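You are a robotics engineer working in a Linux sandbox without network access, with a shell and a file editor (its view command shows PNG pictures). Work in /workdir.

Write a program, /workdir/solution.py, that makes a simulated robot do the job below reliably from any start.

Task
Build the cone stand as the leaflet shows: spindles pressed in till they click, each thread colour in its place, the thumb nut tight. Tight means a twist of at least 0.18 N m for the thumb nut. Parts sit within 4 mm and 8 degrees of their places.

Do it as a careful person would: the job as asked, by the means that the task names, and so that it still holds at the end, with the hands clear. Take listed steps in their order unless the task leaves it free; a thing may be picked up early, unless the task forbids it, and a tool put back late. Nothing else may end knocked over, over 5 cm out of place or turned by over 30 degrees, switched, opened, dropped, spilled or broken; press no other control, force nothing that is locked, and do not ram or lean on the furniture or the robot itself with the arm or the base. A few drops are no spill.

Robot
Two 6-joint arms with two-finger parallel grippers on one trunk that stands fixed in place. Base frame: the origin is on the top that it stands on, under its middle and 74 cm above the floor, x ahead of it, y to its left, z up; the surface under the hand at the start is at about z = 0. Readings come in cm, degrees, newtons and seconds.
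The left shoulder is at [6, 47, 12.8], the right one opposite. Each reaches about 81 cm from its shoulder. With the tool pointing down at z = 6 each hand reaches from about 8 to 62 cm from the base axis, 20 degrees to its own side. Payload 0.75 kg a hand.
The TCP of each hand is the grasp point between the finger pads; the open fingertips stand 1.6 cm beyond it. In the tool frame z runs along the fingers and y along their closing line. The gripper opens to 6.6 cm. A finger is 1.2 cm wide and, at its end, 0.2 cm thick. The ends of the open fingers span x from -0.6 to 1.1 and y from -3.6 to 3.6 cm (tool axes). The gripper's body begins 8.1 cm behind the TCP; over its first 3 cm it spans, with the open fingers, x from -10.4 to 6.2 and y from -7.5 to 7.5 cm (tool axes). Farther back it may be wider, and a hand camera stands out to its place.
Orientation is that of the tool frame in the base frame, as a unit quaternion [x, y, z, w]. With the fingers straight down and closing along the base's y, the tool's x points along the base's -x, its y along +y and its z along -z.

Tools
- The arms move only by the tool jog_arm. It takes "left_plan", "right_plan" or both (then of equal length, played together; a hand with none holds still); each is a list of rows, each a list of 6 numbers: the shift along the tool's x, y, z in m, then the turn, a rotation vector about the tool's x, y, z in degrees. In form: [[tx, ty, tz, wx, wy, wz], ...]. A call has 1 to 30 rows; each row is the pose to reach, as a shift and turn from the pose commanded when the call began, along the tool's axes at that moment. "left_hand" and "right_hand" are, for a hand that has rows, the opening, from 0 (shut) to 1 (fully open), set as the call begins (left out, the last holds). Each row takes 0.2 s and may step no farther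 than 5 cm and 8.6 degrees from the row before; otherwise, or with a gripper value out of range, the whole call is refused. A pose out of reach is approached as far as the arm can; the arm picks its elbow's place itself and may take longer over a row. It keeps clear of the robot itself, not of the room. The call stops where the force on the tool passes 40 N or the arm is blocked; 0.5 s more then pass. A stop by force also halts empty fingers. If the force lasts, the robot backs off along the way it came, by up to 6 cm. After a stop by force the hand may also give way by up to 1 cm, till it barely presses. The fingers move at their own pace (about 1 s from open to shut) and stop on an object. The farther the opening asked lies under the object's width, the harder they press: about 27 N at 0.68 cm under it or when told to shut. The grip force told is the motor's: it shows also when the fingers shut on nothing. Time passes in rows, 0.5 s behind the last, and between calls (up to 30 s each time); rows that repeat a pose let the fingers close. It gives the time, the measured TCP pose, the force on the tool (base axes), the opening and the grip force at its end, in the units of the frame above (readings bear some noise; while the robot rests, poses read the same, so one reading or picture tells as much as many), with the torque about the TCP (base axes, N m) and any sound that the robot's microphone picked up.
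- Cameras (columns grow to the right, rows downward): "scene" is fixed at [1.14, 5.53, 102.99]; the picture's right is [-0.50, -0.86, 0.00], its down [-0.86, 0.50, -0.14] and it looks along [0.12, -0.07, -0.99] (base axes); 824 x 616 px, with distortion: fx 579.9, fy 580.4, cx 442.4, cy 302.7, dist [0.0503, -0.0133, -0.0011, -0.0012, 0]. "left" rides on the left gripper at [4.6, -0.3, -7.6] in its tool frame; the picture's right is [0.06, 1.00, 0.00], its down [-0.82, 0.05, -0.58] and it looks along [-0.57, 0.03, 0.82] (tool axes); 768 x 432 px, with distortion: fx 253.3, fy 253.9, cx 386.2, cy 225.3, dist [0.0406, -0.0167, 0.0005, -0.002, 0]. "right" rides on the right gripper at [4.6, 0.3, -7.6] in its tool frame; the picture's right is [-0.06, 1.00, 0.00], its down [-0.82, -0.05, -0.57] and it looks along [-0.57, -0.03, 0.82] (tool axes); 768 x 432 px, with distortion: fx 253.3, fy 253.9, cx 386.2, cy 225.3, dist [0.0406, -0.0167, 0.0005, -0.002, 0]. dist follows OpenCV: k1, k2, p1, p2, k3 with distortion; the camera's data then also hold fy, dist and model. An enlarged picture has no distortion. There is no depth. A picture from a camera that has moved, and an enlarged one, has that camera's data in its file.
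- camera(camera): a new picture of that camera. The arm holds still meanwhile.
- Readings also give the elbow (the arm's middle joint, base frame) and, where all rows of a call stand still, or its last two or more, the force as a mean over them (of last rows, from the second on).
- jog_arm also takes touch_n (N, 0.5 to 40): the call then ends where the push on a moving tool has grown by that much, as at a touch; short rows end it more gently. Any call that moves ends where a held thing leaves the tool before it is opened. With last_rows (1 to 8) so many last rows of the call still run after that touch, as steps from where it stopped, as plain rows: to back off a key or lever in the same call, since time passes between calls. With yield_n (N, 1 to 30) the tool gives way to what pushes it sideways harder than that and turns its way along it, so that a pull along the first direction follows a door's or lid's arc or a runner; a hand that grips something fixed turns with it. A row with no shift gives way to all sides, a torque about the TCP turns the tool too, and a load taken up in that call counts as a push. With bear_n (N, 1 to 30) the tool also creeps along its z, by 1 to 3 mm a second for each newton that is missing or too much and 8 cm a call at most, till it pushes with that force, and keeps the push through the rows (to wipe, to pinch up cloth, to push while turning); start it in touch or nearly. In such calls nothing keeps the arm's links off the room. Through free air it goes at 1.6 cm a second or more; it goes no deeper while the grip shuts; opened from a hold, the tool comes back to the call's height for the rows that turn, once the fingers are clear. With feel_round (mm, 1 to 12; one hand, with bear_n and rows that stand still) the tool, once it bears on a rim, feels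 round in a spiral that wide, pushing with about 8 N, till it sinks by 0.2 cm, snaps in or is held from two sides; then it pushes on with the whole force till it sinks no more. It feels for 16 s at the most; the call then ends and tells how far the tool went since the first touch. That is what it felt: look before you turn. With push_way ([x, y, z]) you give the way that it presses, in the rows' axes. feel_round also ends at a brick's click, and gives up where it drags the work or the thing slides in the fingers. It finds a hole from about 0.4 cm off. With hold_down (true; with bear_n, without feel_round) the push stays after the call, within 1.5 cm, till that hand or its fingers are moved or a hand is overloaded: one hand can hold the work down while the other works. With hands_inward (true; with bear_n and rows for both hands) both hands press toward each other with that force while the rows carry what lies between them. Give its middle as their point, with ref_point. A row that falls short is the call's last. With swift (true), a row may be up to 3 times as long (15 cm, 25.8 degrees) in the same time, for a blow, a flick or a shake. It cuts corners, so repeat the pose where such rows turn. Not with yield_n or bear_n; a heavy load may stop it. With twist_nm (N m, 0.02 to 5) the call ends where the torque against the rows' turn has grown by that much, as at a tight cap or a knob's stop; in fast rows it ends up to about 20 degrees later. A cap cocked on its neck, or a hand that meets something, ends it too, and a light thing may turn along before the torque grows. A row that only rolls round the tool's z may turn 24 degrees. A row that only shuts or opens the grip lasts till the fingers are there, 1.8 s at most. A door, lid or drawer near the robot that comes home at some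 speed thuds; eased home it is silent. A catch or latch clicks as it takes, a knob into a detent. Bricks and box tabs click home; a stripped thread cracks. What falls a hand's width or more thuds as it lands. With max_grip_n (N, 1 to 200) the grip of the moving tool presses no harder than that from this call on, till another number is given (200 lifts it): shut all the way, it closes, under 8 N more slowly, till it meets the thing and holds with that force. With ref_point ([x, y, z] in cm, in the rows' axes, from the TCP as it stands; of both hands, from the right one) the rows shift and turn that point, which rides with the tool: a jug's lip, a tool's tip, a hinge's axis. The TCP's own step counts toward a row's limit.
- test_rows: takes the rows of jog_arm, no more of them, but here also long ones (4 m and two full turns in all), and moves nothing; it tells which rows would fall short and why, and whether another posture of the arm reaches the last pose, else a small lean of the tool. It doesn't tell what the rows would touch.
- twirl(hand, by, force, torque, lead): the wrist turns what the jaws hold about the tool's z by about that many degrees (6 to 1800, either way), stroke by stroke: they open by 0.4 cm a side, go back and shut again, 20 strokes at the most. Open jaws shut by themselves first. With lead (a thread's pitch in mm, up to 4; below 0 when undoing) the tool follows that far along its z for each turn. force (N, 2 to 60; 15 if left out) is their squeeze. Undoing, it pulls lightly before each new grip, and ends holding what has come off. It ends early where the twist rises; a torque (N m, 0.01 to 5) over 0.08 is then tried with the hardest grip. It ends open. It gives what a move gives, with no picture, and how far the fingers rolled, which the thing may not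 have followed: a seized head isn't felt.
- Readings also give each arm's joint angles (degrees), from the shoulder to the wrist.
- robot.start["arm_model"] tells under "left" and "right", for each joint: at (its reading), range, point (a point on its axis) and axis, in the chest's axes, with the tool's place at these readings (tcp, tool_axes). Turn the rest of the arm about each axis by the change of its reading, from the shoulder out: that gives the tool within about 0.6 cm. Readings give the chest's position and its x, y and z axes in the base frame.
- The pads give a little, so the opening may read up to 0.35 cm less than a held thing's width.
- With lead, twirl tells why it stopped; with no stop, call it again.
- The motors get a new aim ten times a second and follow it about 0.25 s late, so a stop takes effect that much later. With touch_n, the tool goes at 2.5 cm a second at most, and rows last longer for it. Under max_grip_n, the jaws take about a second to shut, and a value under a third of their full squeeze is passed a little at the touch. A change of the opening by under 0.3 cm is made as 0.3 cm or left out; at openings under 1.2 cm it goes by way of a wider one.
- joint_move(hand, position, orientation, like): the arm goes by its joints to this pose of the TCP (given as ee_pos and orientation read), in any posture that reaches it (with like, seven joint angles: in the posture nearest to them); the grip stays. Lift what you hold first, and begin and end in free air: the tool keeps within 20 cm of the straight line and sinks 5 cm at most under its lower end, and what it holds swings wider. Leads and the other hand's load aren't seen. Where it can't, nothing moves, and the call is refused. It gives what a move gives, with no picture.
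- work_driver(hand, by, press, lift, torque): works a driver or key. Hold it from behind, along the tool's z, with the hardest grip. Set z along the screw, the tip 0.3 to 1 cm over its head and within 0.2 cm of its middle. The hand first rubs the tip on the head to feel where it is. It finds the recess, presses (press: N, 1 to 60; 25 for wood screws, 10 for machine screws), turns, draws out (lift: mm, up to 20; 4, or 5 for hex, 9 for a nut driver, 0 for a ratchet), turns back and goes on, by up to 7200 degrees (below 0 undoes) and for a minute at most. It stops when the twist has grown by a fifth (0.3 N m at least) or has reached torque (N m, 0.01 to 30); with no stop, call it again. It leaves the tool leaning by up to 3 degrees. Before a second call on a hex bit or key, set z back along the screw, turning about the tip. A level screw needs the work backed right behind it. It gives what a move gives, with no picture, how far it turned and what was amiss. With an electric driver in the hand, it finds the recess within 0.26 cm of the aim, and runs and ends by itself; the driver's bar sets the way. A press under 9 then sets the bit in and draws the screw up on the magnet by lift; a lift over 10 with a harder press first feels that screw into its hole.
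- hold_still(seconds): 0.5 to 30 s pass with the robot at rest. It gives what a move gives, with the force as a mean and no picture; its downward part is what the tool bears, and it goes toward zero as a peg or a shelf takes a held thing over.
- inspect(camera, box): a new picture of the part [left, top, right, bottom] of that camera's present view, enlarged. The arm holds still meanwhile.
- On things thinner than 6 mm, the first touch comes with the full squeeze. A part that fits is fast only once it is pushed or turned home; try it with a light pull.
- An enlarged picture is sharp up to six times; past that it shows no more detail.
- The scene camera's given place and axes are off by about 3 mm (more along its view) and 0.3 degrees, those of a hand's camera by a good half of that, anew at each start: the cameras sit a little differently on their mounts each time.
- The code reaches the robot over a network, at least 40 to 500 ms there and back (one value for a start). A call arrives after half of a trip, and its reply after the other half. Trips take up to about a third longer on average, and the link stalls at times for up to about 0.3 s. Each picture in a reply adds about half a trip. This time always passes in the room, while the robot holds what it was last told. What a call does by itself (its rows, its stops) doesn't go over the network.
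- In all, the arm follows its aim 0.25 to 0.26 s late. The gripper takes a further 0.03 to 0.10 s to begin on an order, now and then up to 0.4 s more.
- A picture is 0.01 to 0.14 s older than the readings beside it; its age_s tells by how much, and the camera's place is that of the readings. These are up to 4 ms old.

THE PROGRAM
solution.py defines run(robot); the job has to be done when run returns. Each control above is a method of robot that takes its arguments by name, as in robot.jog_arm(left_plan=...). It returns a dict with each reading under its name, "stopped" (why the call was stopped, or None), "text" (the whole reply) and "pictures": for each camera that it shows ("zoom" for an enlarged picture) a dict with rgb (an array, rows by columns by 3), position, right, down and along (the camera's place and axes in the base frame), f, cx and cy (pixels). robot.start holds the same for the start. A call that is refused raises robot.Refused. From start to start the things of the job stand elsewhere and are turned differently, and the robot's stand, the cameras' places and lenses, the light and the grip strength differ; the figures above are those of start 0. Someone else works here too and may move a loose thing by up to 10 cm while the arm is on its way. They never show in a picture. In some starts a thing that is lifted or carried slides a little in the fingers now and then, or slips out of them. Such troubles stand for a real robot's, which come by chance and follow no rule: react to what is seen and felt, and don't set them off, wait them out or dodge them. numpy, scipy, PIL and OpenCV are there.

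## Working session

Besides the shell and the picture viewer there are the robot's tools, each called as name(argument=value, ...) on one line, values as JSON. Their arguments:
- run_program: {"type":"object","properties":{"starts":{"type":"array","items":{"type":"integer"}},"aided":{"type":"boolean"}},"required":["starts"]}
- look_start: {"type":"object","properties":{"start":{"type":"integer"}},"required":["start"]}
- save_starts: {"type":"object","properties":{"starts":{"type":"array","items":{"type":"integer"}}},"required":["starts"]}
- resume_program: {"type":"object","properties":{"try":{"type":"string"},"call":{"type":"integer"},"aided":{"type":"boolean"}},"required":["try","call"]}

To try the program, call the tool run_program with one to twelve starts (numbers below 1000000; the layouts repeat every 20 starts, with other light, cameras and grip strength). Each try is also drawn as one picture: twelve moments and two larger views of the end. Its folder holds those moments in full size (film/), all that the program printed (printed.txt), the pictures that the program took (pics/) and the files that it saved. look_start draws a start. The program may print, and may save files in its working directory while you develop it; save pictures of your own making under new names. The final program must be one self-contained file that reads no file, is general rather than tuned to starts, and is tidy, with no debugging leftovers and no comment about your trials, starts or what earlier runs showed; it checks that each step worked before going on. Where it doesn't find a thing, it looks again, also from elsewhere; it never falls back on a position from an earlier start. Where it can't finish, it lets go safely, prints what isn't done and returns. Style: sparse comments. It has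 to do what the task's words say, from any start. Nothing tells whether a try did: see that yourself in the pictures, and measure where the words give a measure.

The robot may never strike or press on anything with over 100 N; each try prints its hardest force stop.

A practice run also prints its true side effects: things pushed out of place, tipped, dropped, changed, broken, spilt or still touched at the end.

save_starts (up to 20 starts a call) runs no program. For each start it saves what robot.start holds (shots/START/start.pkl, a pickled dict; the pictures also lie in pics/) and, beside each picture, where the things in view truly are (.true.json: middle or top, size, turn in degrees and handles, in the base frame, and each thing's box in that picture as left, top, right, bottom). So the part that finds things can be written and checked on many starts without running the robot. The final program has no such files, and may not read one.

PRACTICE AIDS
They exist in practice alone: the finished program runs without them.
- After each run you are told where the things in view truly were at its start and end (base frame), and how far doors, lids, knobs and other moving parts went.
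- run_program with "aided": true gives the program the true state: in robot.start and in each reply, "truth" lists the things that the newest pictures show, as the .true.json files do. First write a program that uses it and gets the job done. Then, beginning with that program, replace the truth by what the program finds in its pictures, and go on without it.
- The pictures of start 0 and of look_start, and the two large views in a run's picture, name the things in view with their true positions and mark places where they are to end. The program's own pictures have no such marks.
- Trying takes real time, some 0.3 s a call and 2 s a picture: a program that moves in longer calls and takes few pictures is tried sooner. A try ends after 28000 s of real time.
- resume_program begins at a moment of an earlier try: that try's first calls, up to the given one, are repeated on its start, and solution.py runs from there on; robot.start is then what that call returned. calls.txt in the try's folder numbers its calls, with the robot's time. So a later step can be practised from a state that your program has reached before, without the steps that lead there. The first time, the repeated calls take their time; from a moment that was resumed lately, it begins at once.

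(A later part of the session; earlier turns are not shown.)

```bash
cd /workdir; wc -l src/*.py; cat src/a_geo.py src/b_kinds.py
```

```text
   145 src/a_geo.py
   147 src/b_kinds.py
   191 src/c_view.py
   258 src/d_arm.py
    83 src/dev.py
   176 src/e_room.py
    88 src/f_cal.py
   223 src/g_find.py
   277 src/h_pick.py
   285 src/i_fit.py
   327 src/j_job.py
  2200 total
"""Builds the cone thread stand. Lengths are in cm, angles in degrees, poses are 4x4 matrices."""
from contextlib import contextmanager, suppress
from functools import lru_cache
from itertools import product

import cv2
import numpy as np
from scipy.optimize import least_squares
from scipy.spatial import ConvexHull
from scipy.spatial.transform import Rotation

UP = np.array([0.0, 0.0, 1.0])
norm, inv = np.linalg.norm, np.linalg.inv


class Trouble(Exception):
    """A step did not work and may be tried again."""


class Unfit(Trouble):
    """A part has to be put down and taken anew."""


class Lost(Trouble):
    """A thing is not where it was."""

    def __init__(self, thing):
        super().__init__('the %s is not where it was' % thing.name)
        self.thing = thing


# ---------------------------------------------------------------- geometry

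def unit(v):
    return np.asarray(v, float) / (norm(v, axis=-1, keepdims=True) + 1e-12)


def turn(vector):
    return Rotation.from_rotvec(vector, degrees=True).as_matrix()


def angles(R):
    return Rotation.from_matrix(R[:3, :3]).as_rotvec(degrees=True)


def pose(place=(0, 0, 0), R=None):
    T = np.eye(4)
    T[:3, 3] = place
    if R is not None:
        T[:3, :3] = R[:3, :3]
    return T


def spin(angle, axis=2):
    c, s = np.cos(np.radians(angle)), np.sin(np.radians(angle))
    i, j = (axis + 1) % 3, (axis + 2) % 3
    T = np.eye(4)
    T[i, i], T[i, j], T[j, i], T[j, j] = c, -s, s, c
    return T


def put(T, points):
    return np.asarray(points, float) @ T[:3, :3].T + T[:3, 3]


def nudge(d):
    return pose(d[:3], turn(d[3:]))


def raised(T, height):
    return pose(height * UP) @ T


def about(centre, T):
    return pose(centre) @ T @ pose(-np.asarray(centre))


def between(A, B, share):
    return pose(A[:3, 3] + share * (B[:3, 3] - A[:3, 3]), turn(share * angles(B @ inv(A))) @ A[:3, :3])


def angle_of(a, b):
    return np.degrees(np.arccos(np.clip(unit(a) @ unit(b), -1, 1)))


def tipped(a, b):
    """The least turn that takes the direction a to b."""
    return pose(R=turn(unit(np.cross(a, b)) * angle_of(a, b)))


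def heading_of(v):
    return np.degrees(np.arctan2(v[1], v[0]))


def lean(heading, tilt):
    """Tool axes that point down and lean toward the heading, with the jaws closing level."""
    return spin(heading) @ spin(180 - tilt, 1)


def box(xs, ys, zs):
    return np.array(list(product(xs, ys, zs)), float)


def lathe(*profile, sides=16):
    a = np.arange(sides) * 2 * np.pi / sides
    return np.vstack([np.c_[r * np.cos(a), r * np.sin(a), np.full(sides, z)] for z, r in profile])


class Solid:
    """A union of convex pieces."""

    def __init__(self, pieces, spacing=0.6):
        hulls = [ConvexHull(piece) for piece in pieces]
        planes = [np.unique(hull.equations.round(4), axis=0) for hull in hulls]
        self.planes = np.array([np.resize(p, (max(map(len, planes)), 4)) for p in planes])
        self.corners = np.vstack(pieces)
        self.low, self.high = self.corners.min(0), self.corners.max(0)
        self.middle = (self.low + self.high) / 2
        points = [self.corners]
        for a, b, c in np.vstack([hull.points[hull.simplices] for hull in hulls]):
            n = int(max(norm(b - a), norm(c - a), norm(c - b)) / spacing) + 1
            i, j = np.triu_indices(n + 1)
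            points.append(a + np.outer(i / n, b - a) + np.outer(1 - j / n, c - a))
        points = np.vstack(points)
        self.cloud = points[np.unique((points / spacing).round(), axis=0, return_index=True)[1]]

    def heights(self, points):
        flat = self.planes.reshape(-1, 4)
        return (points @ flat[:, :3].T + flat[:, 3]).reshape(-1, *self.planes.shape[:2])

    def distance(self, T, points, margins=0.0):
        """The least distance of the points from the solid at T, up to 3 cm."""
        points = (points - T[:3, 3]) @ T[:3, :3]
        points = points[((points > self.low - 4) & (points < self.high + 4)).all(1)]
        return np.min(self.heights(points).max(2) - margins, initial=3.0)

    def hides(self, points, eye, grown=0.0):
        """Whether the solid lies between each point and the eye."""
        a, b = self.heights(points) - grown, self.heights(eye[None]) - grown
        crossing = a / np.where(a == b, 1e-9, a - b)
        enters = np.where(a > 0, np.where(b > 0, 2, crossing), 0).max(2)
        leaves = np.where((b > 0) & (a <= 0), crossing, 1).min(2)
        return ((enters < leaves) & (b > 0).any(2)).any(1)


# ---------------------------------------------------------------- shapes
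# An edge sample is a point, its tangent, its outward direction and a sign: 1 if brighter inside, -1 if darker.

def line(a, b, out, sign=0, step=0.5):
    a, b = np.array(a, float), np.array(b, float)
    n = max(2, int(norm(b - a) / step))
    return np.hstack([a + (b - a) * (np.arange(n)[:, None] + 0.5) / n, np.tile(np.r_[unit(b - a), out, sign], (n, 1))])


def ring(centre, radius, sign=0):
    n = int(14 + 10 * radius)
    out = lathe((0, 1), sides=n)
    return np.c_[centre + radius * out, np.cross(UP, out), out, np.full(n, sign)]


def outline(corners, z, sign=0, step=0.5):
    """The sides of a level polygon, given counter-clockwise."""
    corners = [np.r_[corner, z] for corner in corners]
    return np.vstack([line(a, b, unit(np.cross(b - a, UP)), sign, step)
                      for a, b in zip(corners, corners[1:] + corners[:1])])


def rectangle(x, y, half_x, half_y):
    return [(x + i * half_x, y + j * half_y) for i, j in ((1, -1), (1, 1), (-1, 1), (-1, -1))]


def posts(corners, low, high, step=0.4):
    return np.vstack([line((*c, low), (*c, high), unit(np.r_[c - np.mean(corners, 0), 0]), 0, step) for c in corners])


class Kind:
    """A part's shape. Its origin is the middle of its foot, and z points up as it is built in."""

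    def __init__(self, pieces, edges, tone, flanks=(), spins=(0,), spacing=0.6):
        self.solid = Solid(pieces, spacing)
        self.fixed, self.flanks, self.tone = np.vstack(edges), flanks, tone
        self.spins = [spin(a) for a in spins]
        self.round = len(spins) > 4
        self.flip = about(self.solid.middle, spin(180, 0))

    def edges(self, eye):
        """The edge samples that are seen from the eye, with the outlines of round flanks."""
        found = [self.fixed]
        for z0, r0, z1, r1, sign in self.flanks:
            cosine = (r0 - (r0 - r1) / (z1 - z0) * (eye[2] - z0)) / (norm(eye[:2]) + 1e-9)
            for side in (-1, 1) if abs(cosine) < 1 else ():
                out = spin(heading_of(eye) + side * np.degrees(np.arccos(cosine)))[:3, 0]
                found.append(line(r0 * out + z0 * UP, r1 * out + z1 * UP, out, sign, 0.35))
        found = np.vstack(found)
        return found[~self.solid.hides(found[:, :3], eye, -0.02)]


MAT = 0.6
PLATE, SOCKET_TOP, SPINDLE_FOOT = 2.0, 5.4, 0.8
HOLES = [(-1.7, 7.8), (-1.7, 0.0), (-1.7, -7.8)]
BLOCK_HOLES = [(0, y, 0.5) for y in (-4.8, 0, 4.8)]
SOCKET = (4.7, 0.0)
SHAFT, TENON, STUD = 20.35, 21.55, 23.1
ANY = range(0, 360, 15)

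BASE = Kind([box((-6.5, 6.5), (-12, 12), (0, PLATE)), box((3.33, 6.07), (-1.37, 1.37), (PLATE, SOCKET_TOP))],
            [outline(rectangle(0, 0, 6.5, 12), PLATE, 1, 0.6), outline(rectangle(0, 0, 6.5, 12), 0, 0, 1.2),
             outline(rectangle(*SOCKET, 1.37, 1.37), SOCKET_TOP, 0, 0.35),
             outline(rectangle(*SOCKET, 0.75, 0.75), SOCKET_TOP - 0.2, -1, 0.3),
             posts(rectangle(*SOCKET, 1.37, 1.37), PLATE, SOCKET_TOP)]
            + [ring((*hole, PLATE), 0.55, -1) for hole in HOLES], 'white', spacing=0.9)
SPINDLE = Kind([lathe((0, 0.4), (0.1, 0.5), (8.4, 0.5), (8.5, 0.4))],
               [ring((0, 0, 8.5), 0.4), ring((0, 0, 8.4), 0.5), ring((0, 0, 0.1), 0.5)],
               'steel', [(0.1, 0.5, 8.4, 0.5, 0)], ANY, 0.4)
PAD = Kind([lathe((0, 2.8), (1, 2.8), sides=24)],
           [ring((0, 0, 1), 2.8), ring((0, 0, 0), 2.8), ring((0, 0, 1), 0.6, -1)], 'white', (), ANY)
HOLDER = Kind([lathe((0, 1.9), (0.3, 1.9), (4.5, 1.2))],
              [ring((0, 0, 0), 1.9, -1), ring((0, 0, 4.5), 1.2), ring((0, 0, 4.5), 0.58)],
              'black', [(0.3, 1.9, 4.5, 1.2, -1)], ANY)
CONES = [Kind([lathe((0, 2.68), (0.7, 2.68), (7.9, 2.1), (8.5, 1.75)), lathe((8.5, 1.25), (9.6, 1.13))],
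              [ring((0, 0, 0), 2.68), ring((0, 0, 9.6), 1.13, 1), ring((0, 0, 9.6), 0.9, -1)],
              tone, [(0.7, 2.68, 7.9, 2.1, 0)], ANY) for tone in ('red', 'yellow', 'blue')]
MAST = Kind([box((-0.7, 0.7), (-0.7, 0.7), (0, SHAFT)), box((-0.5, 0.5), (-0.5, 0.5), (SHAFT, TENON)),
             lathe((TENON, 0.28), (STUD, 0.28))],
            [posts(rectangle(0, 0, 0.7, 0.7), 0, SHAFT, 0.7), outline(rectangle(0, 0, 0.7, 0.7), 0, 0, 0.25),
             outline(rectangle(0, 0, 0.7, 0.7), SHAFT, 0, 0.25), posts(rectangle(0, 0, 0.5, 0.5), SHAFT, TENON, 0.3),
             outline(rectangle(0, 0, 0.5, 0.5), TENON, 0, 0.3), ring((0, 0, STUD), 0.22, 1)],
            'steel', [(TENON, 0.28, STUD, 0.28, 0)], (0, 90, 180, 270), 0.5)
BAR_RIM = [(1.3, -1.3), (1.3, 1.3), (-1.3, 1.3), (-1.3, 0.65), (-5.5, 0.65), (-5.5, 9), (-7.3, 9),
           (-7.3, -9), (-5.5, -9), (-5.5, -0.65), (-1.3, -0.65), (-1.3, -1.3)]
BAR = Kind([put(spin(a), box((0.54, 1.3), (-1.3, 1.3), (0, 1.2))) for a in (0, 90, 180, 270)]
           + [box((-5.5, -1.3), (-0.65, 0.65), (0, 1.2)), box((-7.3, -5.5), (-9, 9), (0, 1.2))],
           [outline(BAR_RIM, 1.2), outline(BAR_RIM, 0, 0, 0.8), outline(rectangle(0, 0, 0.54, 0.54), 1.2, 0, 0.25)], 'teal')
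NUT = Kind([lathe((0, 0.85), (0.48, 0.85)), lathe((0.48, 1.23), (0.58, 1.29), (1.4, 1.29), (1.5, 1.2))],
           [ring((0, 0, 0), 0.85, -1), ring((0, 0, 0.48), 1.23), ring((0, 0, 1.5), 1.2), ring((0, 0, 1.5), 0.41)],
           'black', [(0.58, 1.29, 1.4, 1.29, -1)], ANY)
BLOCK = Kind([box((-2.75, 2.75), (-7.3, 7.3), (0, 2.4))],
             [outline(rectangle(0, 0, 2.75, 7.3), 2.4), outline(rectangle(0, 0, 2.75, 7.3), 0)], 'wood', spacing=0.9)
TOPS = {BASE: MAT + PLATE, BLOCK: MAT + 2.4}
BOARD = Kind([box((-16.5, 16.5), (-32, 32), (0, MAT))], [outline(rectangle(0, 0, 16.5, 32), MAT, 0, 1.5)], 'grey', spacing=9)
SLOPE = spin(-60, 1)
LEAFLET = Kind([put(SLOPE, box((0, 30), (-21, 21), (-0.4, 0)))],
               [line(put(SLOPE, a), put(SLOPE, b), SLOPE[:3, :3] @ out, 1, 1.0) for a, b, out in (
                   ((0, -21, 0), (0, 21, 0), (-1, 0, 0)), ((0, 21, 0), (30, 21, 0), (0, 1, 0)),
                   ((0, -21, 0), (30, -21, 0), (0, -1, 0)), ((30, -21, 0), (30, 21, 0), (1, 0, 0)))], 'white', spacing=1.2)

TRUNK = Solid([lathe((0, 4.6), (8, 4.6)), lathe((8, 3.2), (13, 3.2)), put(pose(9 * UP) @ spin(-19, 1), lathe((0, 2.5), (52, 2.5)))], 1.2)
ARM_FOOT = Solid([lathe((0, 9), (8, 9)), lathe((8, 7.5), (18, 7.5))], 1.5)
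UPPER_LIMB = Solid([np.vstack([box((-3, 3), (-3, 3), (0,)), box((-8, -2), (-4, 4), (26, 32))]), box((-7, 3), (-4.5, 4.5), (27, 34))], 30)
LOWER_LIMB = Solid([np.vstack([lathe((0, 5), sides=6), lathe((10, 3), (32, 3.3), sides=6)])], 30)
RESTS = Solid([box((11.7, 15.3), (y - 0.5, y + 0.5), (MAT, 1.3)) for y in (-6.5, 6.5)])
CLUTTER = Solid([box((-12, 20), (-60, -40), (0, 8))], 1.5)  # the table past the mat's right end is not free
FINGER = np.array([(x, y, z) for z, xs, ys in ((1.6, (-0.1, 1.1), (0, 0.25)), (-1, (-1.1, 1.55), (0.15, 1.4)),
                                               (-5.3, (-2.9, 2.9), (0.6, 2.4)), (-7.7, (-2.9, 2.9), (0.6, 2.4)))
                   for x, y in product(xs, ys)])
HAND_MARGINS = np.array([0, 0, 0.25, 0.4, 0.6, 0.6])
MARGIN = 0.3


@lru_cache(None)
def hand_solid(gap):
    fingers = [(FINGER + (0, gap / 2, 0)) * (1, side, 1) for side in (-1, 1)]
    return Solid(fingers + [box((-3, 3), (-7.5, 7.5), (-11, -7.7)), box((3, 6.3), (-1.6, 1.6), (-12, -7.7)),
                            box((-11.5, -3), (-2.3, 2.3), (-14, -9.4)), box((-3.5, 3.5), (-3.5, 3.5), (-23, -11))], 1.5)


def finger_edges(gap):
    y = gap / 2
    return np.vstack([edge for s in (-1, 1) for edge in (
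        line((1.01, s * (y + 0.18), 1.19), (1.51, s * (y + 1.38), -1.41), (1, s, 0), -1, 0.18),
        line((0.81, s * (y - 0.03), 1.69), (-0.09, s * (y - 0.03), 1.69), (0, -s, 0), -1, 0.11),
        line((-0.29, s * (y + 0.03), 1.19), (-2.31, s * (y + 0.58), -4.41), (0, -s, 0), -1, 0.25))])


class Thing:
    def __init__(self, name, kind, T, carrier=None):
        self.name, self.kind, self.T, self.carrier = name, kind, T, carrier
        self.margin = MARGIN  # the room that the hand needs on its way in

    @property
    def middle(self):
        return put(self.T, self.kind.solid.middle)

    @property
    def corners(self):
        return put(self.T, self.kind.solid.corners)

    def beyond(self, points):
        """How far the points lie outside the rim, along x and along y."""
        return abs(put(inv(self.T), points)[..., :2]) - self.kind.solid.high[:2]
```

```bash
cd /workdir; cat src/c_view.py
```

```text
# ---------------------------------------------------------------- pictures

class View:
    def __init__(self, picture):
        self.image = cv2.GaussianBlur(picture['rgb'].astype(np.float32), (0, 0), 0.7)
        self.size = np.array(self.image.shape[1::-1])
        axes = np.column_stack([picture['right'], picture['down'], picture['along']])
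        self.T = pose(picture['position'], Rotation.from_matrix(axes).as_matrix())
        self.f = np.array([picture['f'], picture.get('fy', picture['f'])])
        self.centre = np.array([picture['cx'], picture['cy']])
        self.distortion = np.array(picture.get('dist', np.zeros(5)), float)
        self.hand = self.mount = None
        self.rgb = picture['rgb']  #dev

    @property
    def hand_screen(self):
        """The hand that carries the camera, if any."""
        return [(self.hand, self.T @ inv(self.mount), 0.25)] if self.hand else []

    def pixels(self, points):
        """Where points of the camera's frame show."""
        depth = np.maximum(points[..., 2], 1e-3)
        x, y = points[..., 0] / depth, points[..., 1] / depth
        k1, k2, p1, p2 = self.distortion[:4]
        r2 = np.minimum(x * x + y * y, 3.6)
        gain = 1 + r2 * (k1 + k2 * r2)
        return np.stack([x * gain + 2 * p1 * x * y + p2 * (r2 + 2 * x * x),
                         y * gain + 2 * p2 * x * y + p1 * (r2 + 2 * y * y)], -1) * self.f + self.centre

    def project(self, points):
        return self.pixels(put(inv(self.T), points))

    def shows(self, uv):
        return ((uv > 2) & (uv < self.size - 3)).all(-1)

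    def sample(self, uv, image=None):
        uv = uv.astype(np.float32)
        return cv2.remap(self.image if image is None else image, uv[..., 0], uv[..., 1], cv2.INTER_LINEAR,
                         borderMode=cv2.BORDER_REPLICATE)

    @lru_cache(8)
    def tone(self, name):
        """A map in which a part of that colour stands out from its surroundings by about 1."""
        r, g, b = np.moveaxis(np.log(self.image + 8), 2, 0)
        return {'red': lambda: np.clip(r - np.maximum(g, b), 0.2, 0.6) / 0.25,
                'yellow': lambda: np.clip(np.minimum(r, g) - b - np.maximum(r - g - 0.2, 0), 0.1, 1) / 0.25,
                'blue': lambda: np.maximum(b - np.maximum(r, g), -0.1) / 0.2,
                'teal': lambda: np.maximum(np.minimum(g, b) - r, -0.1) / 0.18,
                'wood': lambda: (r - b) / 0.25,
                'grey': lambda: (b - r) / 0.25,
                'bluish': lambda: (b - r) / 0.06,
                'white': lambda: np.minimum(np.minimum(r, g), b) / 0.2,
                'black': lambda: -np.maximum(np.maximum(r, g), b) / 0.7,
                'steel': lambda: g / 0.2}[name]()

    def trace(self, M, edges):
        """Pixels and outward normals of the edges of a body at M in the camera's frame."""
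        points = put(M, edges[:, :3])
        uv = self.pixels(points)
        along, out = (self.pixels(points + 0.01 * edges[:, i:i + 3] @ M[:3, :3].T) - uv for i in (3, 6))
        normal = unit(along)[:, ::-1] * (1, -1)
        return uv, normal * np.where((out * normal).sum(1) < 0, -1, 1)[:, None]

    def seek(self, uv, normal, signs, reach):
        """How far along each normal the likeliest edge lies, and how strong it is."""
        steps = np.arange(-reach - 1.5, reach + 1.51, 0.5)
        spots = uv[:, None] + normal[:, None] * steps[:, None]
        across = normal[:, None, ::-1] * (1, -1)
        colours = sum(self.sample(spots + k * across) for k in (-2, -1, 0, 1, 2)) / 5
        change = colours[:, :-4] - colours[:, 4:]
        strength = norm(change, axis=2) / np.sqrt(colours[:, 2:-2].mean(2) + 20) / 1.6
        strength *= (change.sum(2) * signs[:, None] >= 0) & self.shows(spots[:, 2:-2])
        a, b, c = strength[:, :-2], strength[:, 1:-1], strength[:, 2:]
        peaks = b * ((b >= a) & (b > c))
        steps = steps[3:-3]
        best = ((np.minimum(peaks, 3) ** 0.7 + 0.01 * peaks) * np.exp(-0.5 * (steps / reach) ** 2)).argmax(1)
        at = np.arange(len(uv)), best
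        return steps[best] + 0.25 * (a - c)[at] / np.minimum((a - 2 * b + c)[at], -1e-6), peaks[at]


def in_sight(view, points, screens):
    """Which points show in the view past the screens, each a solid with its pose."""
    seen = view.shows(view.project(points))
    for solid, T, grown in screens + view.hand_screen:
        if seen.any():
            seen[seen] = ~solid.hides(put(inv(T), points[seen]), put(inv(T), view.T[:3, 3]), grown)
    return seen


def edges_in(view, kind, T, screens):
    edges = kind.edges(put(inv(T), view.T[:3, 3]))
    points = put(T, edges[:, :3])
    return edges[in_sight(view, points, screens) & (norm(points - view.T[:3, 3], axis=1) > 3.5)]


def align(links, spreads, reaches, start=0):
    """Finds the small pose changes, within their spreads, that lay model edges on the edges in the pictures.

    A link is a view, edge samples and a function from the changes to the body's pose in that camera's frame.
    Gives the changes and, for each link, which of its samples were matched.
    """
    size = 6 * len(spreads)
    firmness = 1 / np.r_[np.ravel(spreads), np.full(len(links), 0.4)] ** 2
    state = np.r_[np.zeros(size) + np.ravel(start), np.zeros(len(links))]
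    owner = np.concatenate([np.full(len(edges), k) for k, (_, edges, _) in enumerate(links)])

    def changes(x):
        return [nudge(d) for d in x[:size].reshape(-1, 6)]

    for reach in reaches:
        now, tried = changes(state), [changes(state + step) for step in 0.01 * np.eye(size, len(state))]
        rows = []
        for k, (view, edges, place) in enumerate(links):
            if len(edges):
                uv, normal = view.trace(place(now), edges)
                span = max(1.5, round(reach * view.f[0] / np.median(put(place(now), edges[:, :3])[:, 2])))
                slopes = np.zeros((len(edges), len(state)))
                for i, other in enumerate(tried):
                    slopes[:, i] = ((view.pixels(put(place(other), edges[:, :3])) - uv) * normal).sum(1) / 0.01
                slopes[:, size + k] = edges[:, 9]
                offset, strength = view.seek(uv + normal * edges[:, 9:] * state[size + k], normal, edges[:, 9], span)
                rows.append(np.c_[slopes, offset, strength, np.full(len(edges), span)])
        if not rows:
            return changes(state), [np.zeros(0, bool)] * len(links)
        rows = np.vstack(rows)
        slopes, (offset, strength, span) = rows[:, :-3], rows[:, -3:].T
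        step = np.zeros(len(state))
        for share in (1, 0.5, 0.3, 0.2):
            scale = np.maximum(share * span, 0.7)
            weight = np.clip((strength - 0.25) / 0.8, 0, 1) / (1 + ((offset - slopes @ step) / scale) ** 2) ** 2
            step = np.linalg.solve(slopes.T @ (slopes * weight[:, None]) + np.diag(firmness),
                                   slopes.T @ (weight * offset) - firmness * state)
        state += step
    matched = (abs(offset - slopes @ step) < np.maximum(0.6 * span, 1)) & (strength > 0.45)
    DEV.overlay(links, changes(state), matched, owner)  #dev
    return changes(state), [matched[owner == k] for k in range(len(links))]


def share_of(matched):
    return sum(map(np.sum, matched)) / max(sum(map(len, matched)), 14)


def rim_pairs(view, kind, T, width):
    """Pairs of points just inside and just outside the outline of a part at T."""
    eye = put(inv(T), view.T[:3, 3])
    edges = kind.edges(eye)
    rays = unit(edges[:, :3] - eye)
    out = width * unit(np.cross(rays, edges[:, 3:6]))
    first, second = (kind.solid.hides(edges[:, :3] + side * out + 30 * rays, eye) for side in (-1, 1))
    out, points = (out * np.where(first, 1, -1)[:, None])[first != second], edges[first != second, :3]
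    inner = points - out + {BASE: PLATE, PAD: 1}.get(kind, 0) * UP * (points[:, 2:] < 0.1)  # white sides may be in shade
    every = slice(None, None, len(points) // 45 + 1)
    return put(T, inner[every]), put(T, (points + out)[every])


def outline_scores(view, kind, T, shifts, width, screens=None):
    """How well the outline of a part at T shows by its colour, for each shift."""
    tone = view.tone('bluish' if kind is PAD and T[2, 3] > PLATE else kind.tone)
    pairs = rim_pairs(view, kind, T, width)
    if len(pairs[0]) < 6:
        return np.zeros(len(shifts))
    inner, outer = (view.project(points + shifts[:, None]) for points in pairs)
    contrast = view.sample(inner, tone) - view.sample(outer, tone)
    contrast = np.tanh(1.3 * np.maximum(abs(contrast) if kind.tone == 'steel' else contrast, -0.3))
    clear = view.shows(inner) & view.shows(outer) & (not screens or in_sight(view, pairs[0], screens))
    return np.where(clear, contrast, 0.3).mean(1)


def scan(view, kind, poses, radius, step=0.35):
    """Places within a radius of the poses where the outline of a part shows by its colour: (score, pose), best first."""
    found = []
    for T in poses:
        cells = max(1, int(min(radius, 0.06 * norm(T[:3, 3] - view.T[:3, 3])) / step))
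        grid = step * box(range(-cells, cells + 1), range(-cells, cells + 1), (0,))
        pitch = (2 * cells + 1) * step
        tiles = range(-round(radius / pitch - 0.01), round(radius / pitch - 0.01) + 1)
        peaks = []
        for shift in pitch * box(tiles, tiles, (0,)):
            tile = pose(shift) @ T
            if view.shows(view.project(put(tile, kind.solid.corners))).any():
                score = outline_scores(view, kind, tile, grid, max(step, 0.3))
                top = cv2.dilate(score.reshape(2 * cells + 1, -1), np.ones((5, 5))).ravel()
                peaks += [(score[k], shift + grid[k]) for k in np.flatnonzero((score >= top) & (score > 0.42))]
        kept = []
        for score, shift in sorted(peaks, key=lambda pair: -pair[0])[:150]:
            if all(norm(shift - other) > 2 for other in kept):
                kept.append(shift)
                found.append((score, pose(shift) @ T))
    return sorted(found, key=lambda pair: -pair[0])
```

```bash
cd /workdir; cat src/d_arm.py src/e_room.py
```

```text
# ---------------------------------------------------------------- arms

UPPER_ARM, ELBOW_BEND, FOREARM, WRIST = 30.6, 11.23, 30.0, 19.97
LOWEST = np.array([-76, -100, 20, -165, 14, -170])  # the waist stops short of the robot's own body
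HIGHEST = np.array([76, 66, 172, 165, 121, 170])
FRICTION = np.array([0.27, 0.55, 0.45, 0.06, 0.08, 0.2])
UNFELT = np.array([0.04, 0.05, 0.06, 0.03, 0.03, 0.2])
GIVE = np.array([0, 0.19, 0.28, 0, 0, 0])  # degrees for each N m
WIDEST = 6.6
LEEWAY = 6.3  # how far the upper arm may lean out toward the wall on the right


def wrist_point(u):
    """The wrist's distance from the waist's axis and its height over the shoulder."""
    a, b = np.radians([u[1] + ELBOW_BEND, u[1] + u[2]])
    return UPPER_ARM * np.sin(a) + FOREARM * np.sin(b), UPPER_ARM * np.cos(a) + FOREARM * np.cos(b)


def fold(out, up):
    """Shoulder and elbow angles that put the wrist there."""
    bend = np.arccos(np.clip((out ** 2 + up ** 2 - UPPER_ARM ** 2 - FOREARM ** 2) / (2 * UPPER_ARM * FOREARM), -1, 1))
    rise = np.arctan2(out, up) - np.arctan2(FOREARM * np.sin(bend), UPPER_ARM + FOREARM * np.cos(bend))
    return np.degrees(rise) - ELBOW_BEND, np.degrees(bend) + ELBOW_BEND


class Arm:
    """Keeps the joint readings u, and a model of where the tool truly is for them."""

    def __init__(self, robot, name):
        self.robot, self.name = robot, name
        self.side = 1 if name == 'left' else -1
        self.shoulder = np.add(robot.start['chest position'], (6, 47 * self.side, 0))
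        self.offsets, self.shift, self.fix = np.zeros(6), np.zeros(3), np.eye(4)
        self.slack = np.zeros(6)
        self.held = self.grasp = self.width = self.pushed = None
        self.clicked = False
        self.leeway = LEEWAY if name == 'right' else 40
        self.failures = []  # postures at which something went wrong
        self.read(robot.start)
        self.lens = View(robot.start['pictures'][name])
        self.told_mount = inv(self.forward(self.u)) @ self.lens.T
        self.mount = self.told_mount.copy()
        self.home = np.array([-12 * self.side, -25, 105, 0, 85, 0.0])

    def forward(self, u):
        out, up = wrist_point(u)
        R = spin(u[0]) @ spin(u[1] + u[2], 1) @ spin(u[3]) @ spin(u[4], 1) @ spin(u[5])
        return pose(self.shoulder + put(spin(u[0]), (out, 0, up)) + WRIST * R[:3, 2], R)

    def inverse(self, T):
        wrist = T[:3, 3] - WRIST * T[:3, 2] - self.shoulder
        waist, (shoulder, elbow) = heading_of(wrist), fold(norm(wrist[:2]), wrist[2])
        M = spin(-shoulder - elbow, 1) @ spin(-waist) @ T
        return np.array([waist, shoulder, elbow, heading_of(M[:2, 2]), angle_of(M[:3, 2], UP),
                         heading_of((-M[2, 0], M[2, 1]))])

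    def tool_at(self, u):
        return pose(self.shift) @ self.forward(u + self.offsets) @ self.fix

    def joints_for(self, T):
        return self.inverse(pose(-self.shift) @ T @ inv(self.fix)) - self.offsets

    @property
    def tool(self):
        return self.tool_at(self.u)

    def elbow_room(self, u):
        return self.leeway + UPPER_ARM * np.sin(np.radians(u[:2] + self.offsets[:2])).prod()

    def reaches(self, u):
        return (u > LOWEST).all() and (u < HIGHEST).all() and u[2] + self.offsets[2] > ELBOW_BEND + 5 and self.elbow_room(u) > 0

    def strain(self, T):
        """How awkward the posture for T is; infinite out of reach."""
        u = self.joints_for(T)
        if not self.reaches(u):
            return np.inf
        spare = np.r_[np.minimum(u - LOWEST, HIGHEST - u), 2 * self.elbow_room(u)]
        cramps = np.r_[(62 - u[2]) / 14, (35 - u[4]) / 20, 1.4 - spare / (3, 4, 8, 8, 5, 8, 3)]
        failed = sum(abs(u - other).max() < 12 for other in self.failures)
        return (np.maximum(cramps, 0) ** 2).sum() + (u[3] / 90) ** 2 + (u[5] / 120) ** 2 + 3 * failed

    def bones(self, u):
        """Points along the middle of the upper arm and the forearm."""
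        a = np.radians(u[1] + ELBOW_BEND)
        elbow = UPPER_ARM * np.array([np.sin(a), 0, np.cos(a)])
        out, up = wrist_point(u)
        return self.shoulder + put(spin(u[0]), np.r_[np.linspace(elbow / 2, elbow, 4), np.linspace(elbow, (out, 0, up), 9)])

    def read(self, reply):
        self.reply = reply
        self.u = self.inverse(pose(reply[self.name + '_ee_pos'],
                                   Rotation.from_quat(reply[self.name + '_orientation']).as_matrix()))
        self.gap = reply[self.name + '_finger_gap']
        self.force, self.squeeze = np.array(reply[self.name + '_contact_force']), reply[self.name + '_grasp_force']
        self.clicked |= any(sound in reply.get('text', '') for sound in ('snap', 'click'))
        self.follow()

    def follow(self):
        if self.held:
            self.held.T = self.tool @ inv(self.grasp)

    def aim(self, u, slack):
        """The command that brings the soft joints to rest at u, given the way each last turned."""
        return self.forward(u + np.array([0, -0.02 * wrist_point(u)[0], -0.58, 0, -0.12, 0]) + FRICTION * slack)

    def rows(self, path):
        """Rows for as much of the path as one call takes, and the way each joint has last turned at its postures."""
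        rest, slack = self.u if self.pushed is None else self.pushed, self.slack
        back = inv(self.aim(rest, slack))
        poses, slacks = [np.eye(4)], []
        for u in path:
            turning = abs(u - rest) > UNFELT
            rest, slack = np.where(turning, u, rest), np.where(turning, np.sign(u - rest), slack)
            A, B = poses[-1], back @ self.aim(rest, slack)
            count = int(max(norm((B - A)[:3, 3]) / 4.9, norm(angles(inv(A) @ B)) / 8.5)) + 1
            if len(poses) + count > 31:
                break
            poses += [between(A, B, (k + 1) / count) for k in range(count)]
            slacks.append(slack)
        return [(T[:3, 3] / 100).tolist() + angles(T).tolist() for T in poses[1:]], slacks

    def play(self, path, gap=None, touching=False, **options):
        """Runs through the joint readings of the path; says why if it was stopped.

        A touching tool may end short of the path's end, and the next move sets out from that end.
        """
        if gap is not None:
            options[self.name + '_hand'] = float(np.clip(gap / WIDEST, 0, 1))
        while len(path):
            rows, slacks = self.rows(path)
            part, path = np.split(np.array(path), [len(slacks)])
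            before = self.u, self.slack  #dev
            try:
                self.read(self.robot.jog_arm(**{self.name + '_plan': rows}, **options))
            except self.robot.Refused as error:
                raise Trouble('a move was refused: %s' % error)
            DEV.keep('moves', (self.name, before, part, slacks[-1], self.u, options, {k: v for k, v in self.reply.items() if k != 'pictures'}))  #dev
            DEV.heard(self)  #dev
            stopped = self.reply['stopped']
            self.slack = slacks[norm(part - self.u, axis=1).argmin() if stopped else -1]
            self.pushed = part[-1] if touching and not stopped else None
            if self.held and (self.gap < 0.6 or 'left the tool' in str(stopped)):
                raise self.dropped()
            if 'upper arm' in str(stopped) and self.elbow_room(self.u) < 4:
                self.leeway -= self.elbow_room(self.u) + 1.5
            if stopped:
                return stopped

    def dropped(self):
        thing, self.held = self.held, None
        thing.T = raised(thing.T, MAT - thing.corners[:, 2].min())
        return Lost(thing)

    def paced(self, at, pace):
        """Rows along the joint path at(0..1), about pace cm apart, that ease in and out."""
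        shares = np.linspace(0, 1, 41)
        poses = [self.forward(at(s)) for s in shares]
        steps = [max(norm(A[:3, 3] - B[:3, 3]), 0.5 * norm(angles(inv(A) @ B))) + 1e-6 for A, B in zip(poses, poses[1:])]
        count = int(sum(steps) / pace * 1.2) + 2
        eased = np.cumsum(np.minimum(np.minimum(np.arange(count) + 1, (count - np.arange(count)) ** 1.5 / 2), 2.5))
        eased = np.interp(eased / eased[-1] * sum(steps), np.r_[0, np.cumsum(steps)], shares)
        return [at(s) for s in eased]

    def straight(self, T, pace=1.5):
        start = self.tool
        return self.paced(lambda share: self.joints_for(between(start, T, share)), pace)

    def slide(self, T, pace=1.5, **options):
        path = self.straight(T, pace)
        if not all((u > LOWEST - 5).all() and (u < HIGHEST + 4).all() for u in path):
            raise Trouble('a straight move is out of reach')
        return self.play(path, **options)

    def rates(self, point):
        """How a point of the tool shifts and how the tool turns for a degree of each joint."""
        T = self.tool
        moved = [self.tool_at(self.u + step) for step in 0.1 * np.eye(6)]
        return np.array([np.r_[put(M, point) - put(T, point), angles(M @ inv(T))] for M in moved]).T / 0.1

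    def steered(self, T, point):
        """Readings that put a point of the tool where it is at T, if possible without the sticky waist and elbow."""
        miss = np.r_[put(T, point) - put(self.tool, point), angles(T @ inv(self.tool))]
        rates, weights = self.rates(point) * (0, 1, 0, 1, 1, 1), np.repeat((200, 1), 3)
        step = np.linalg.lstsq(rates * weights[:, None], miss * weights, rcond=None)[0]
        return self.u + step if norm((miss - rates @ step)[3:]) < 2 else self.joints_for(T)

    def trim(self, T, point, within=0.1, tries=2):
        """Brings a point of the tool onto its place at T, in height only roughly."""
        for _ in range(tries):
            miss = put(T, point) - put(self.tool, point)
            DEV.note('  trim', miss, angles(T @ inv(self.tool)))  #dev
            if norm(miss[:2]) < within and abs(miss[2]) < 0.2:
                break
            self.play([self.steered(raised(T, -miss[2] * (abs(miss[2]) < 0.2)), point)] * 2)

    def creep(self, T, point):
        """A short step toward T that adds to the push of the steps before it."""
        start = self.u if self.pushed is None else self.pushed
        self.play([start + self.steered(T, point) - self.u] * 2, touching=True)

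    def relax(self):
        if self.pushed is not None:
            self.play(np.linspace(self.pushed, self.u, 3)[1:])

    def bear(self, T, point, newtons):
        """Presses straight down with a point of the tool, which keeps its place at T but for the height."""
        u = self.joints_for(raised(T, put(self.tool, point)[2] - put(T, point)[2]))
        u = u - GIVE * newtons * np.degrees(self.rates(point)[2]) / 100
        self.play(np.linspace(self.u if self.pushed is None else self.pushed, u, 4)[1:], touching=True)

    def jaws(self, gap, **options):
        touching = self.pushed is not None
        self.play([self.pushed if touching else self.u] * 3, gap, touching, **options)

    def trust(self, view):
        """Corrects the model by the true pose of the camera in its latest view."""
        self.fix = self.fix @ inv(self.tool) @ view.T @ inv(self.mount)
        self.follow()

    def screens(self):
        upper = pose(self.shoulder) @ spin(self.u[0]) @ spin(self.u[1] + ELBOW_BEND, 1)
        lower = upper @ pose(UPPER_ARM * UP) @ spin(self.u[2] - ELBOW_BEND, 1)
        return [(hand_solid(round(self.gap, 1)), self.tool, 0.25), (UPPER_LIMB, upper, 0), (LOWER_LIMB, lower, 0)]

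    def cloud(self):
        sleeve = lathe((-3, 3), (0, 4.5), (3, 3), sides=6)
        return np.vstack([put(self.tool, hand_solid(round(self.gap)).cloud), (self.bones(self.u)[:, None] + sleeve).reshape(-1, 3)])

    @property
    def load(self):
        return self.held and (self.held.kind.solid, self.grasp)

    def look(self, points=None):
        """A picture by the hand's camera, enlarged round the points if there are any."""
        self.lens.T = self.tool @ self.mount
        frame = None if points is None else zoom_box(self.lens, points)
        if frame:
            reply = self.robot.inspect(camera=self.name, box=frame)
        else:
            reply = self.robot.camera(camera=self.name)
        DEV.truth = reply.get('truth', [])  #dev
        view = View(reply['pictures']['zoom' if frame else self.name])
        self.u = self.inverse(view.T @ inv(self.told_mount))
        self.follow()
        view.T, view.mount, view.hand = self.tool @ self.mount, self.mount, hand_solid(round(self.gap, 1))
        return view


def zoom_box(view, points):
    uv = np.clip(view.project(points), 0, view.size)
    half = np.maximum((uv.max(0) - uv.min(0)) / 2, view.size / 9)
    half = view.size * (half / view.size).max()
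    if half[0] < 0.42 * view.size[0]:
        centre = np.clip((uv.max(0) + uv.min(0)) / 2, half, view.size - half)
        return [int(v) for v in np.r_[centre - half, centre + half]]


# ---------------------------------------------------------------- the room and ways through it

SWEEP = np.array([1, 1, 1, 0.5, 0.5, 0.4])


def explore(start, goal, advance):
    """Grows a tree of free moves from each end, toward random postures, till they meet. Gives waypoints or None."""
    random, trees = np.random.default_rng(), ([[start]], [[goal]])
    low, high = np.maximum(np.minimum(start, goal) - 35, LOWEST), np.minimum(np.maximum(start, goal) + 35, HIGHEST)
    for count in range(500):
        target, tips = random.uniform(low, high), [None, None]
        for side in (count % 2, 1 - count % 2):
            near = min(trees[side], key=lambda branch: norm((branch[-1] - target) * SWEEP))
            target = advance(near[-1], target)
            tips[side] = near + [target]
            trees[side].append(tips[side])
        if np.allclose(tips[0][-1], tips[1][-1]):
            way, short = tips[0] + tips[1][-2::-1], [start]
            while len(way) > 1:
                way = way[next((k for k in range(len(way) - 1, 1, -1) if np.allclose(advance(way[0], way[k]), way[k])), 1):]
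                short.append(way[0])
            DEV.note('  explored', count, len(short))  #dev
            return short


class Room:
    """The arms and everything they must keep clear of."""

    def __init__(self, robot):
        self.robot = robot
        self.arms = [Arm(robot, 'left'), Arm(robot, 'right')]
        self.things, self.mat = [], None
        self.misses = []  # kinds and places at which a close look found nothing
        self.scene_shift, self.first_scene, self.changes = np.zeros(3), None, None
        self.furniture = [(TRUNK, np.eye(4))] + [(ARM_FOOT, pose(arm.shoulder * (1, 1, 0))) for arm in self.arms]

    def other(self, arm):
        return self.arms[arm is self.arms[0]]

    def all(self, kind):
        return [thing for thing in self.things if thing.kind is kind]

    @property
    def base(self):
        return self.all(BASE)[0]

    def riders(self, carrier):
        return [each for thing in self.things if thing.carrier is carrier for each in [thing] + self.riders(thing)]

    def loose(self, kind):
        return [thing for thing in self.all(kind) if thing not in self.riders(self.base)]

    def move(self, thing, T):
        change = T @ inv(thing.T)
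        for each in [thing] + self.riders(thing):
            each.T = change @ each.T

    def floors(self, point):
        """The heights of what a part over the point may rest on: the mat, the bare table, the base or the block."""
        off_mat = self.mat.beyond(point).max()
        off_tops = {TOPS[thing.kind]: thing.beyond(point).max() for thing in self.things if thing.kind in TOPS}
        holds = {MAT: off_mat < 1 and min(off_tops.values()) > -1, 0: off_mat > 0.5}
        return [height for height in holds if holds[height]] + [height for height in off_tops if off_tops[height] < 0.5]

    def scene(self):
        reply = self.robot.camera(camera='scene')
        DEV.truth = reply.get('truth', [])  #dev
        view = View(reply['pictures']['scene'])
        view.T = pose(self.scene_shift) @ view.T
        covered = np.zeros(view.image.shape, np.float32)
        for solid, T, _ in self.arms[0].screens() + self.arms[1].screens():
            cv2.fillConvexPoly(covered, cv2.convexHull(view.project(put(T, solid.corners)).astype(np.int32)), (1, 1, 1))
        shades = np.where(covered, np.nan, np.log(view.image + 10))
        self.first_scene = shades if self.first_scene is None else np.where(np.isnan(self.first_scene), shades, self.first_scene)
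        change = shades - self.first_scene
        self.changes = view, np.nan_to_num(np.minimum(abs(change - np.nanmedian(change, (0, 1))).max(2) / 0.15, 1), nan=0.6)
        return view

    def novelty(self, points):
        """How much the scene camera's picture of the points has changed since the start, from 0 to 1."""
        view, changes = self.changes
        uv = view.project(points)
        return np.where(view.shows(uv), view.sample(uv[None], changes)[0], 0.6).mean()

    def screens(self, but=()):
        return ([(thing.kind.solid, thing.T, 0.1) for thing in self.things if thing not in but]
                + [screen for arm in self.arms if arm not in but for screen in arm.screens()] + [(TRUNK, np.eye(4), 0.3)])

    def solids(self, but=()):
        solids = self.furniture + [(thing.kind.solid, thing.T) for thing in self.things if thing not in but]
        if self.mat:
            invaded = CLUTTER.distance(self.mat.T, np.array([thing.middle for thing in self.things])) < 3
            solids += [(RESTS, self.mat.T)] + [(CLUTTER, self.mat.T)] * (not invaded)
        return solids

    def taken(self, point, but=()):
        return any(solid.distance(T, point[None]) < 0.3 for solid, T in self.solids(but) if solid not in (RESTS, CLUTTER))

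    def cloud(self, arm=None, but=()):
        """Surface points of all things, and of the arm that is not this one."""
        points = [put(T, solid.cloud) for solid, T in self.solids(but)]
        return np.vstack(points + [self.other(arm).cloud()] if arm else points)

    def clearance(self, arm, u, gap, cloud, load=None, floor=MAT):
        """The room left round the arm at u, and round its load: a solid with the tool's pose in its frame."""
        T, hand = arm.tool_at(u), hand_solid(round(gap, 1))
        heights = put(T, hand.corners)[:, 2] - floor
        high = cloud[cloud[:, 2] > 9]
        room = [hand.distance(T, cloud, HAND_MARGINS), heights[2 * len(FINGER):].min() - 1,
                heights.min() + 0.6, arm.elbow_room(u) + 2.2, norm(high[:, None] - arm.bones(u)[-6:], axis=2).min() - 4.5]
        if load:
            solid, at = load[0], T @ inv(load[1])
            room += [solid.distance(at, cloud), put(at, solid.corners)[:, 2].min() - floor]
        return min(room)

    def route(self, arm, goal):
        """Joint waypoints to the goal: up, over and down as low as leaves room, else any way round."""
        cloud, start = self.cloud(arm, [arm.held]), arm.u
        ends = [(arm.forward(u)[:3, 3], self.clearance(arm, u, arm.gap, cloud, arm.load)) for u in (start, goal)]

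        def lifted(u, height, farthest):
            out = min(wrist_point(u)[0], farthest, np.sqrt(max(59.5 ** 2 - height ** 2, 0)))
            while arm.elbow_room(np.r_[u[0], fold(out, height)]) < 0.5:
                out += 1
            shift = put(spin(u[0]), (out - wrist_point(u)[0], 0, height - wrist_point(u)[1]))
            return np.clip(arm.inverse(pose(shift) @ arm.forward(u)), LOWEST, HIGHEST)

        def advance(a, b, room):
            """The last posture on the way from a to b that leaves the room, or near the ends nearly as much as they do."""
            for u in np.linspace(a, b, int(abs((b - a) * SWEEP).max() / 1.6) + 2)[1:]:
                wanted = min(room, *(spare - 0.3 + 0.05 * room * norm(arm.forward(u)[:3, 3] - end) for end, spare in ends))
                if self.clearance(arm, u, arm.gap, cloud, arm.load) < wanted or wrist_point(u)[1] > 52:
                    break
                a = u
            return a

        ways = [[start, goal]]
        for farthest, rise in [(60, rise) for rise in (0, 3, 7, 12, 18)] + [(38, rise) for rise in (3, 10, 20)]:
            height = min(max(wrist_point(u)[1] for u in (start, goal)) + rise, 48)
            ways.append([start] + [lifted(u, height, out) for u, out in (
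                (start, 60), (start, farthest), (goal, farthest), (goal, 60))] + [goal])
        for room, way in product((2.4, 1.6), ways):
            if all(np.allclose(advance(a, b, room), b) for a, b in zip(way, way[1:])):
                return way
        DEV.note('explore', np.array([e[1] for e in ends]))  #dev
        return explore(start, goal, lambda a, b: advance(a, b, 1.6))

    def travel(self, arm, goal, gap=None, alone=False):
        """Moves through free air to a tool pose or to joint readings. An idle arm in the way is parked first."""
        if np.shape(goal) == (4, 4):
            if norm(goal[:3, 3] - arm.tool[:3, 3]) > 8:
                arm.fix = np.eye(4)
            goal = arm.joints_for(goal)
        other = self.other(arm)
        alone = alone or other.held or other.pushed is not None
        if not alone and self.clearance(arm, goal, WIDEST, other.cloud(), arm.load, -9) < 2:
            self.park(other, True)
        way = self.route(arm, goal)
        if way is None and not alone and self.park(other, True):
            way = self.route(arm, goal)
        if way is None:
            raise Trouble('no free way for the %s arm' % arm.name)
        way = np.array(way)
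        along = np.r_[0, np.cumsum(norm(np.diff(way, axis=0), axis=1) + 1e-6)]
        path = arm.paced(lambda s: np.array([np.interp(s * along[-1], along, joint) for joint in way.T]), 3.0)
        stopped = arm.play(path, gap)
        if stopped or norm(arm.forward(arm.u)[:3, 3] - arm.forward(goal)[:3, 3]) > 2:
            DEV.note('travel', arm.reply['text'])  #dev
            raise Trouble('the %s arm did not get there: %s' % (arm.name, stopped))

    def park(self, arm, alone=False):
        if abs(arm.u - arm.home).max() > 5:
            self.travel(arm, arm.home, alone=alone)
            return True
```

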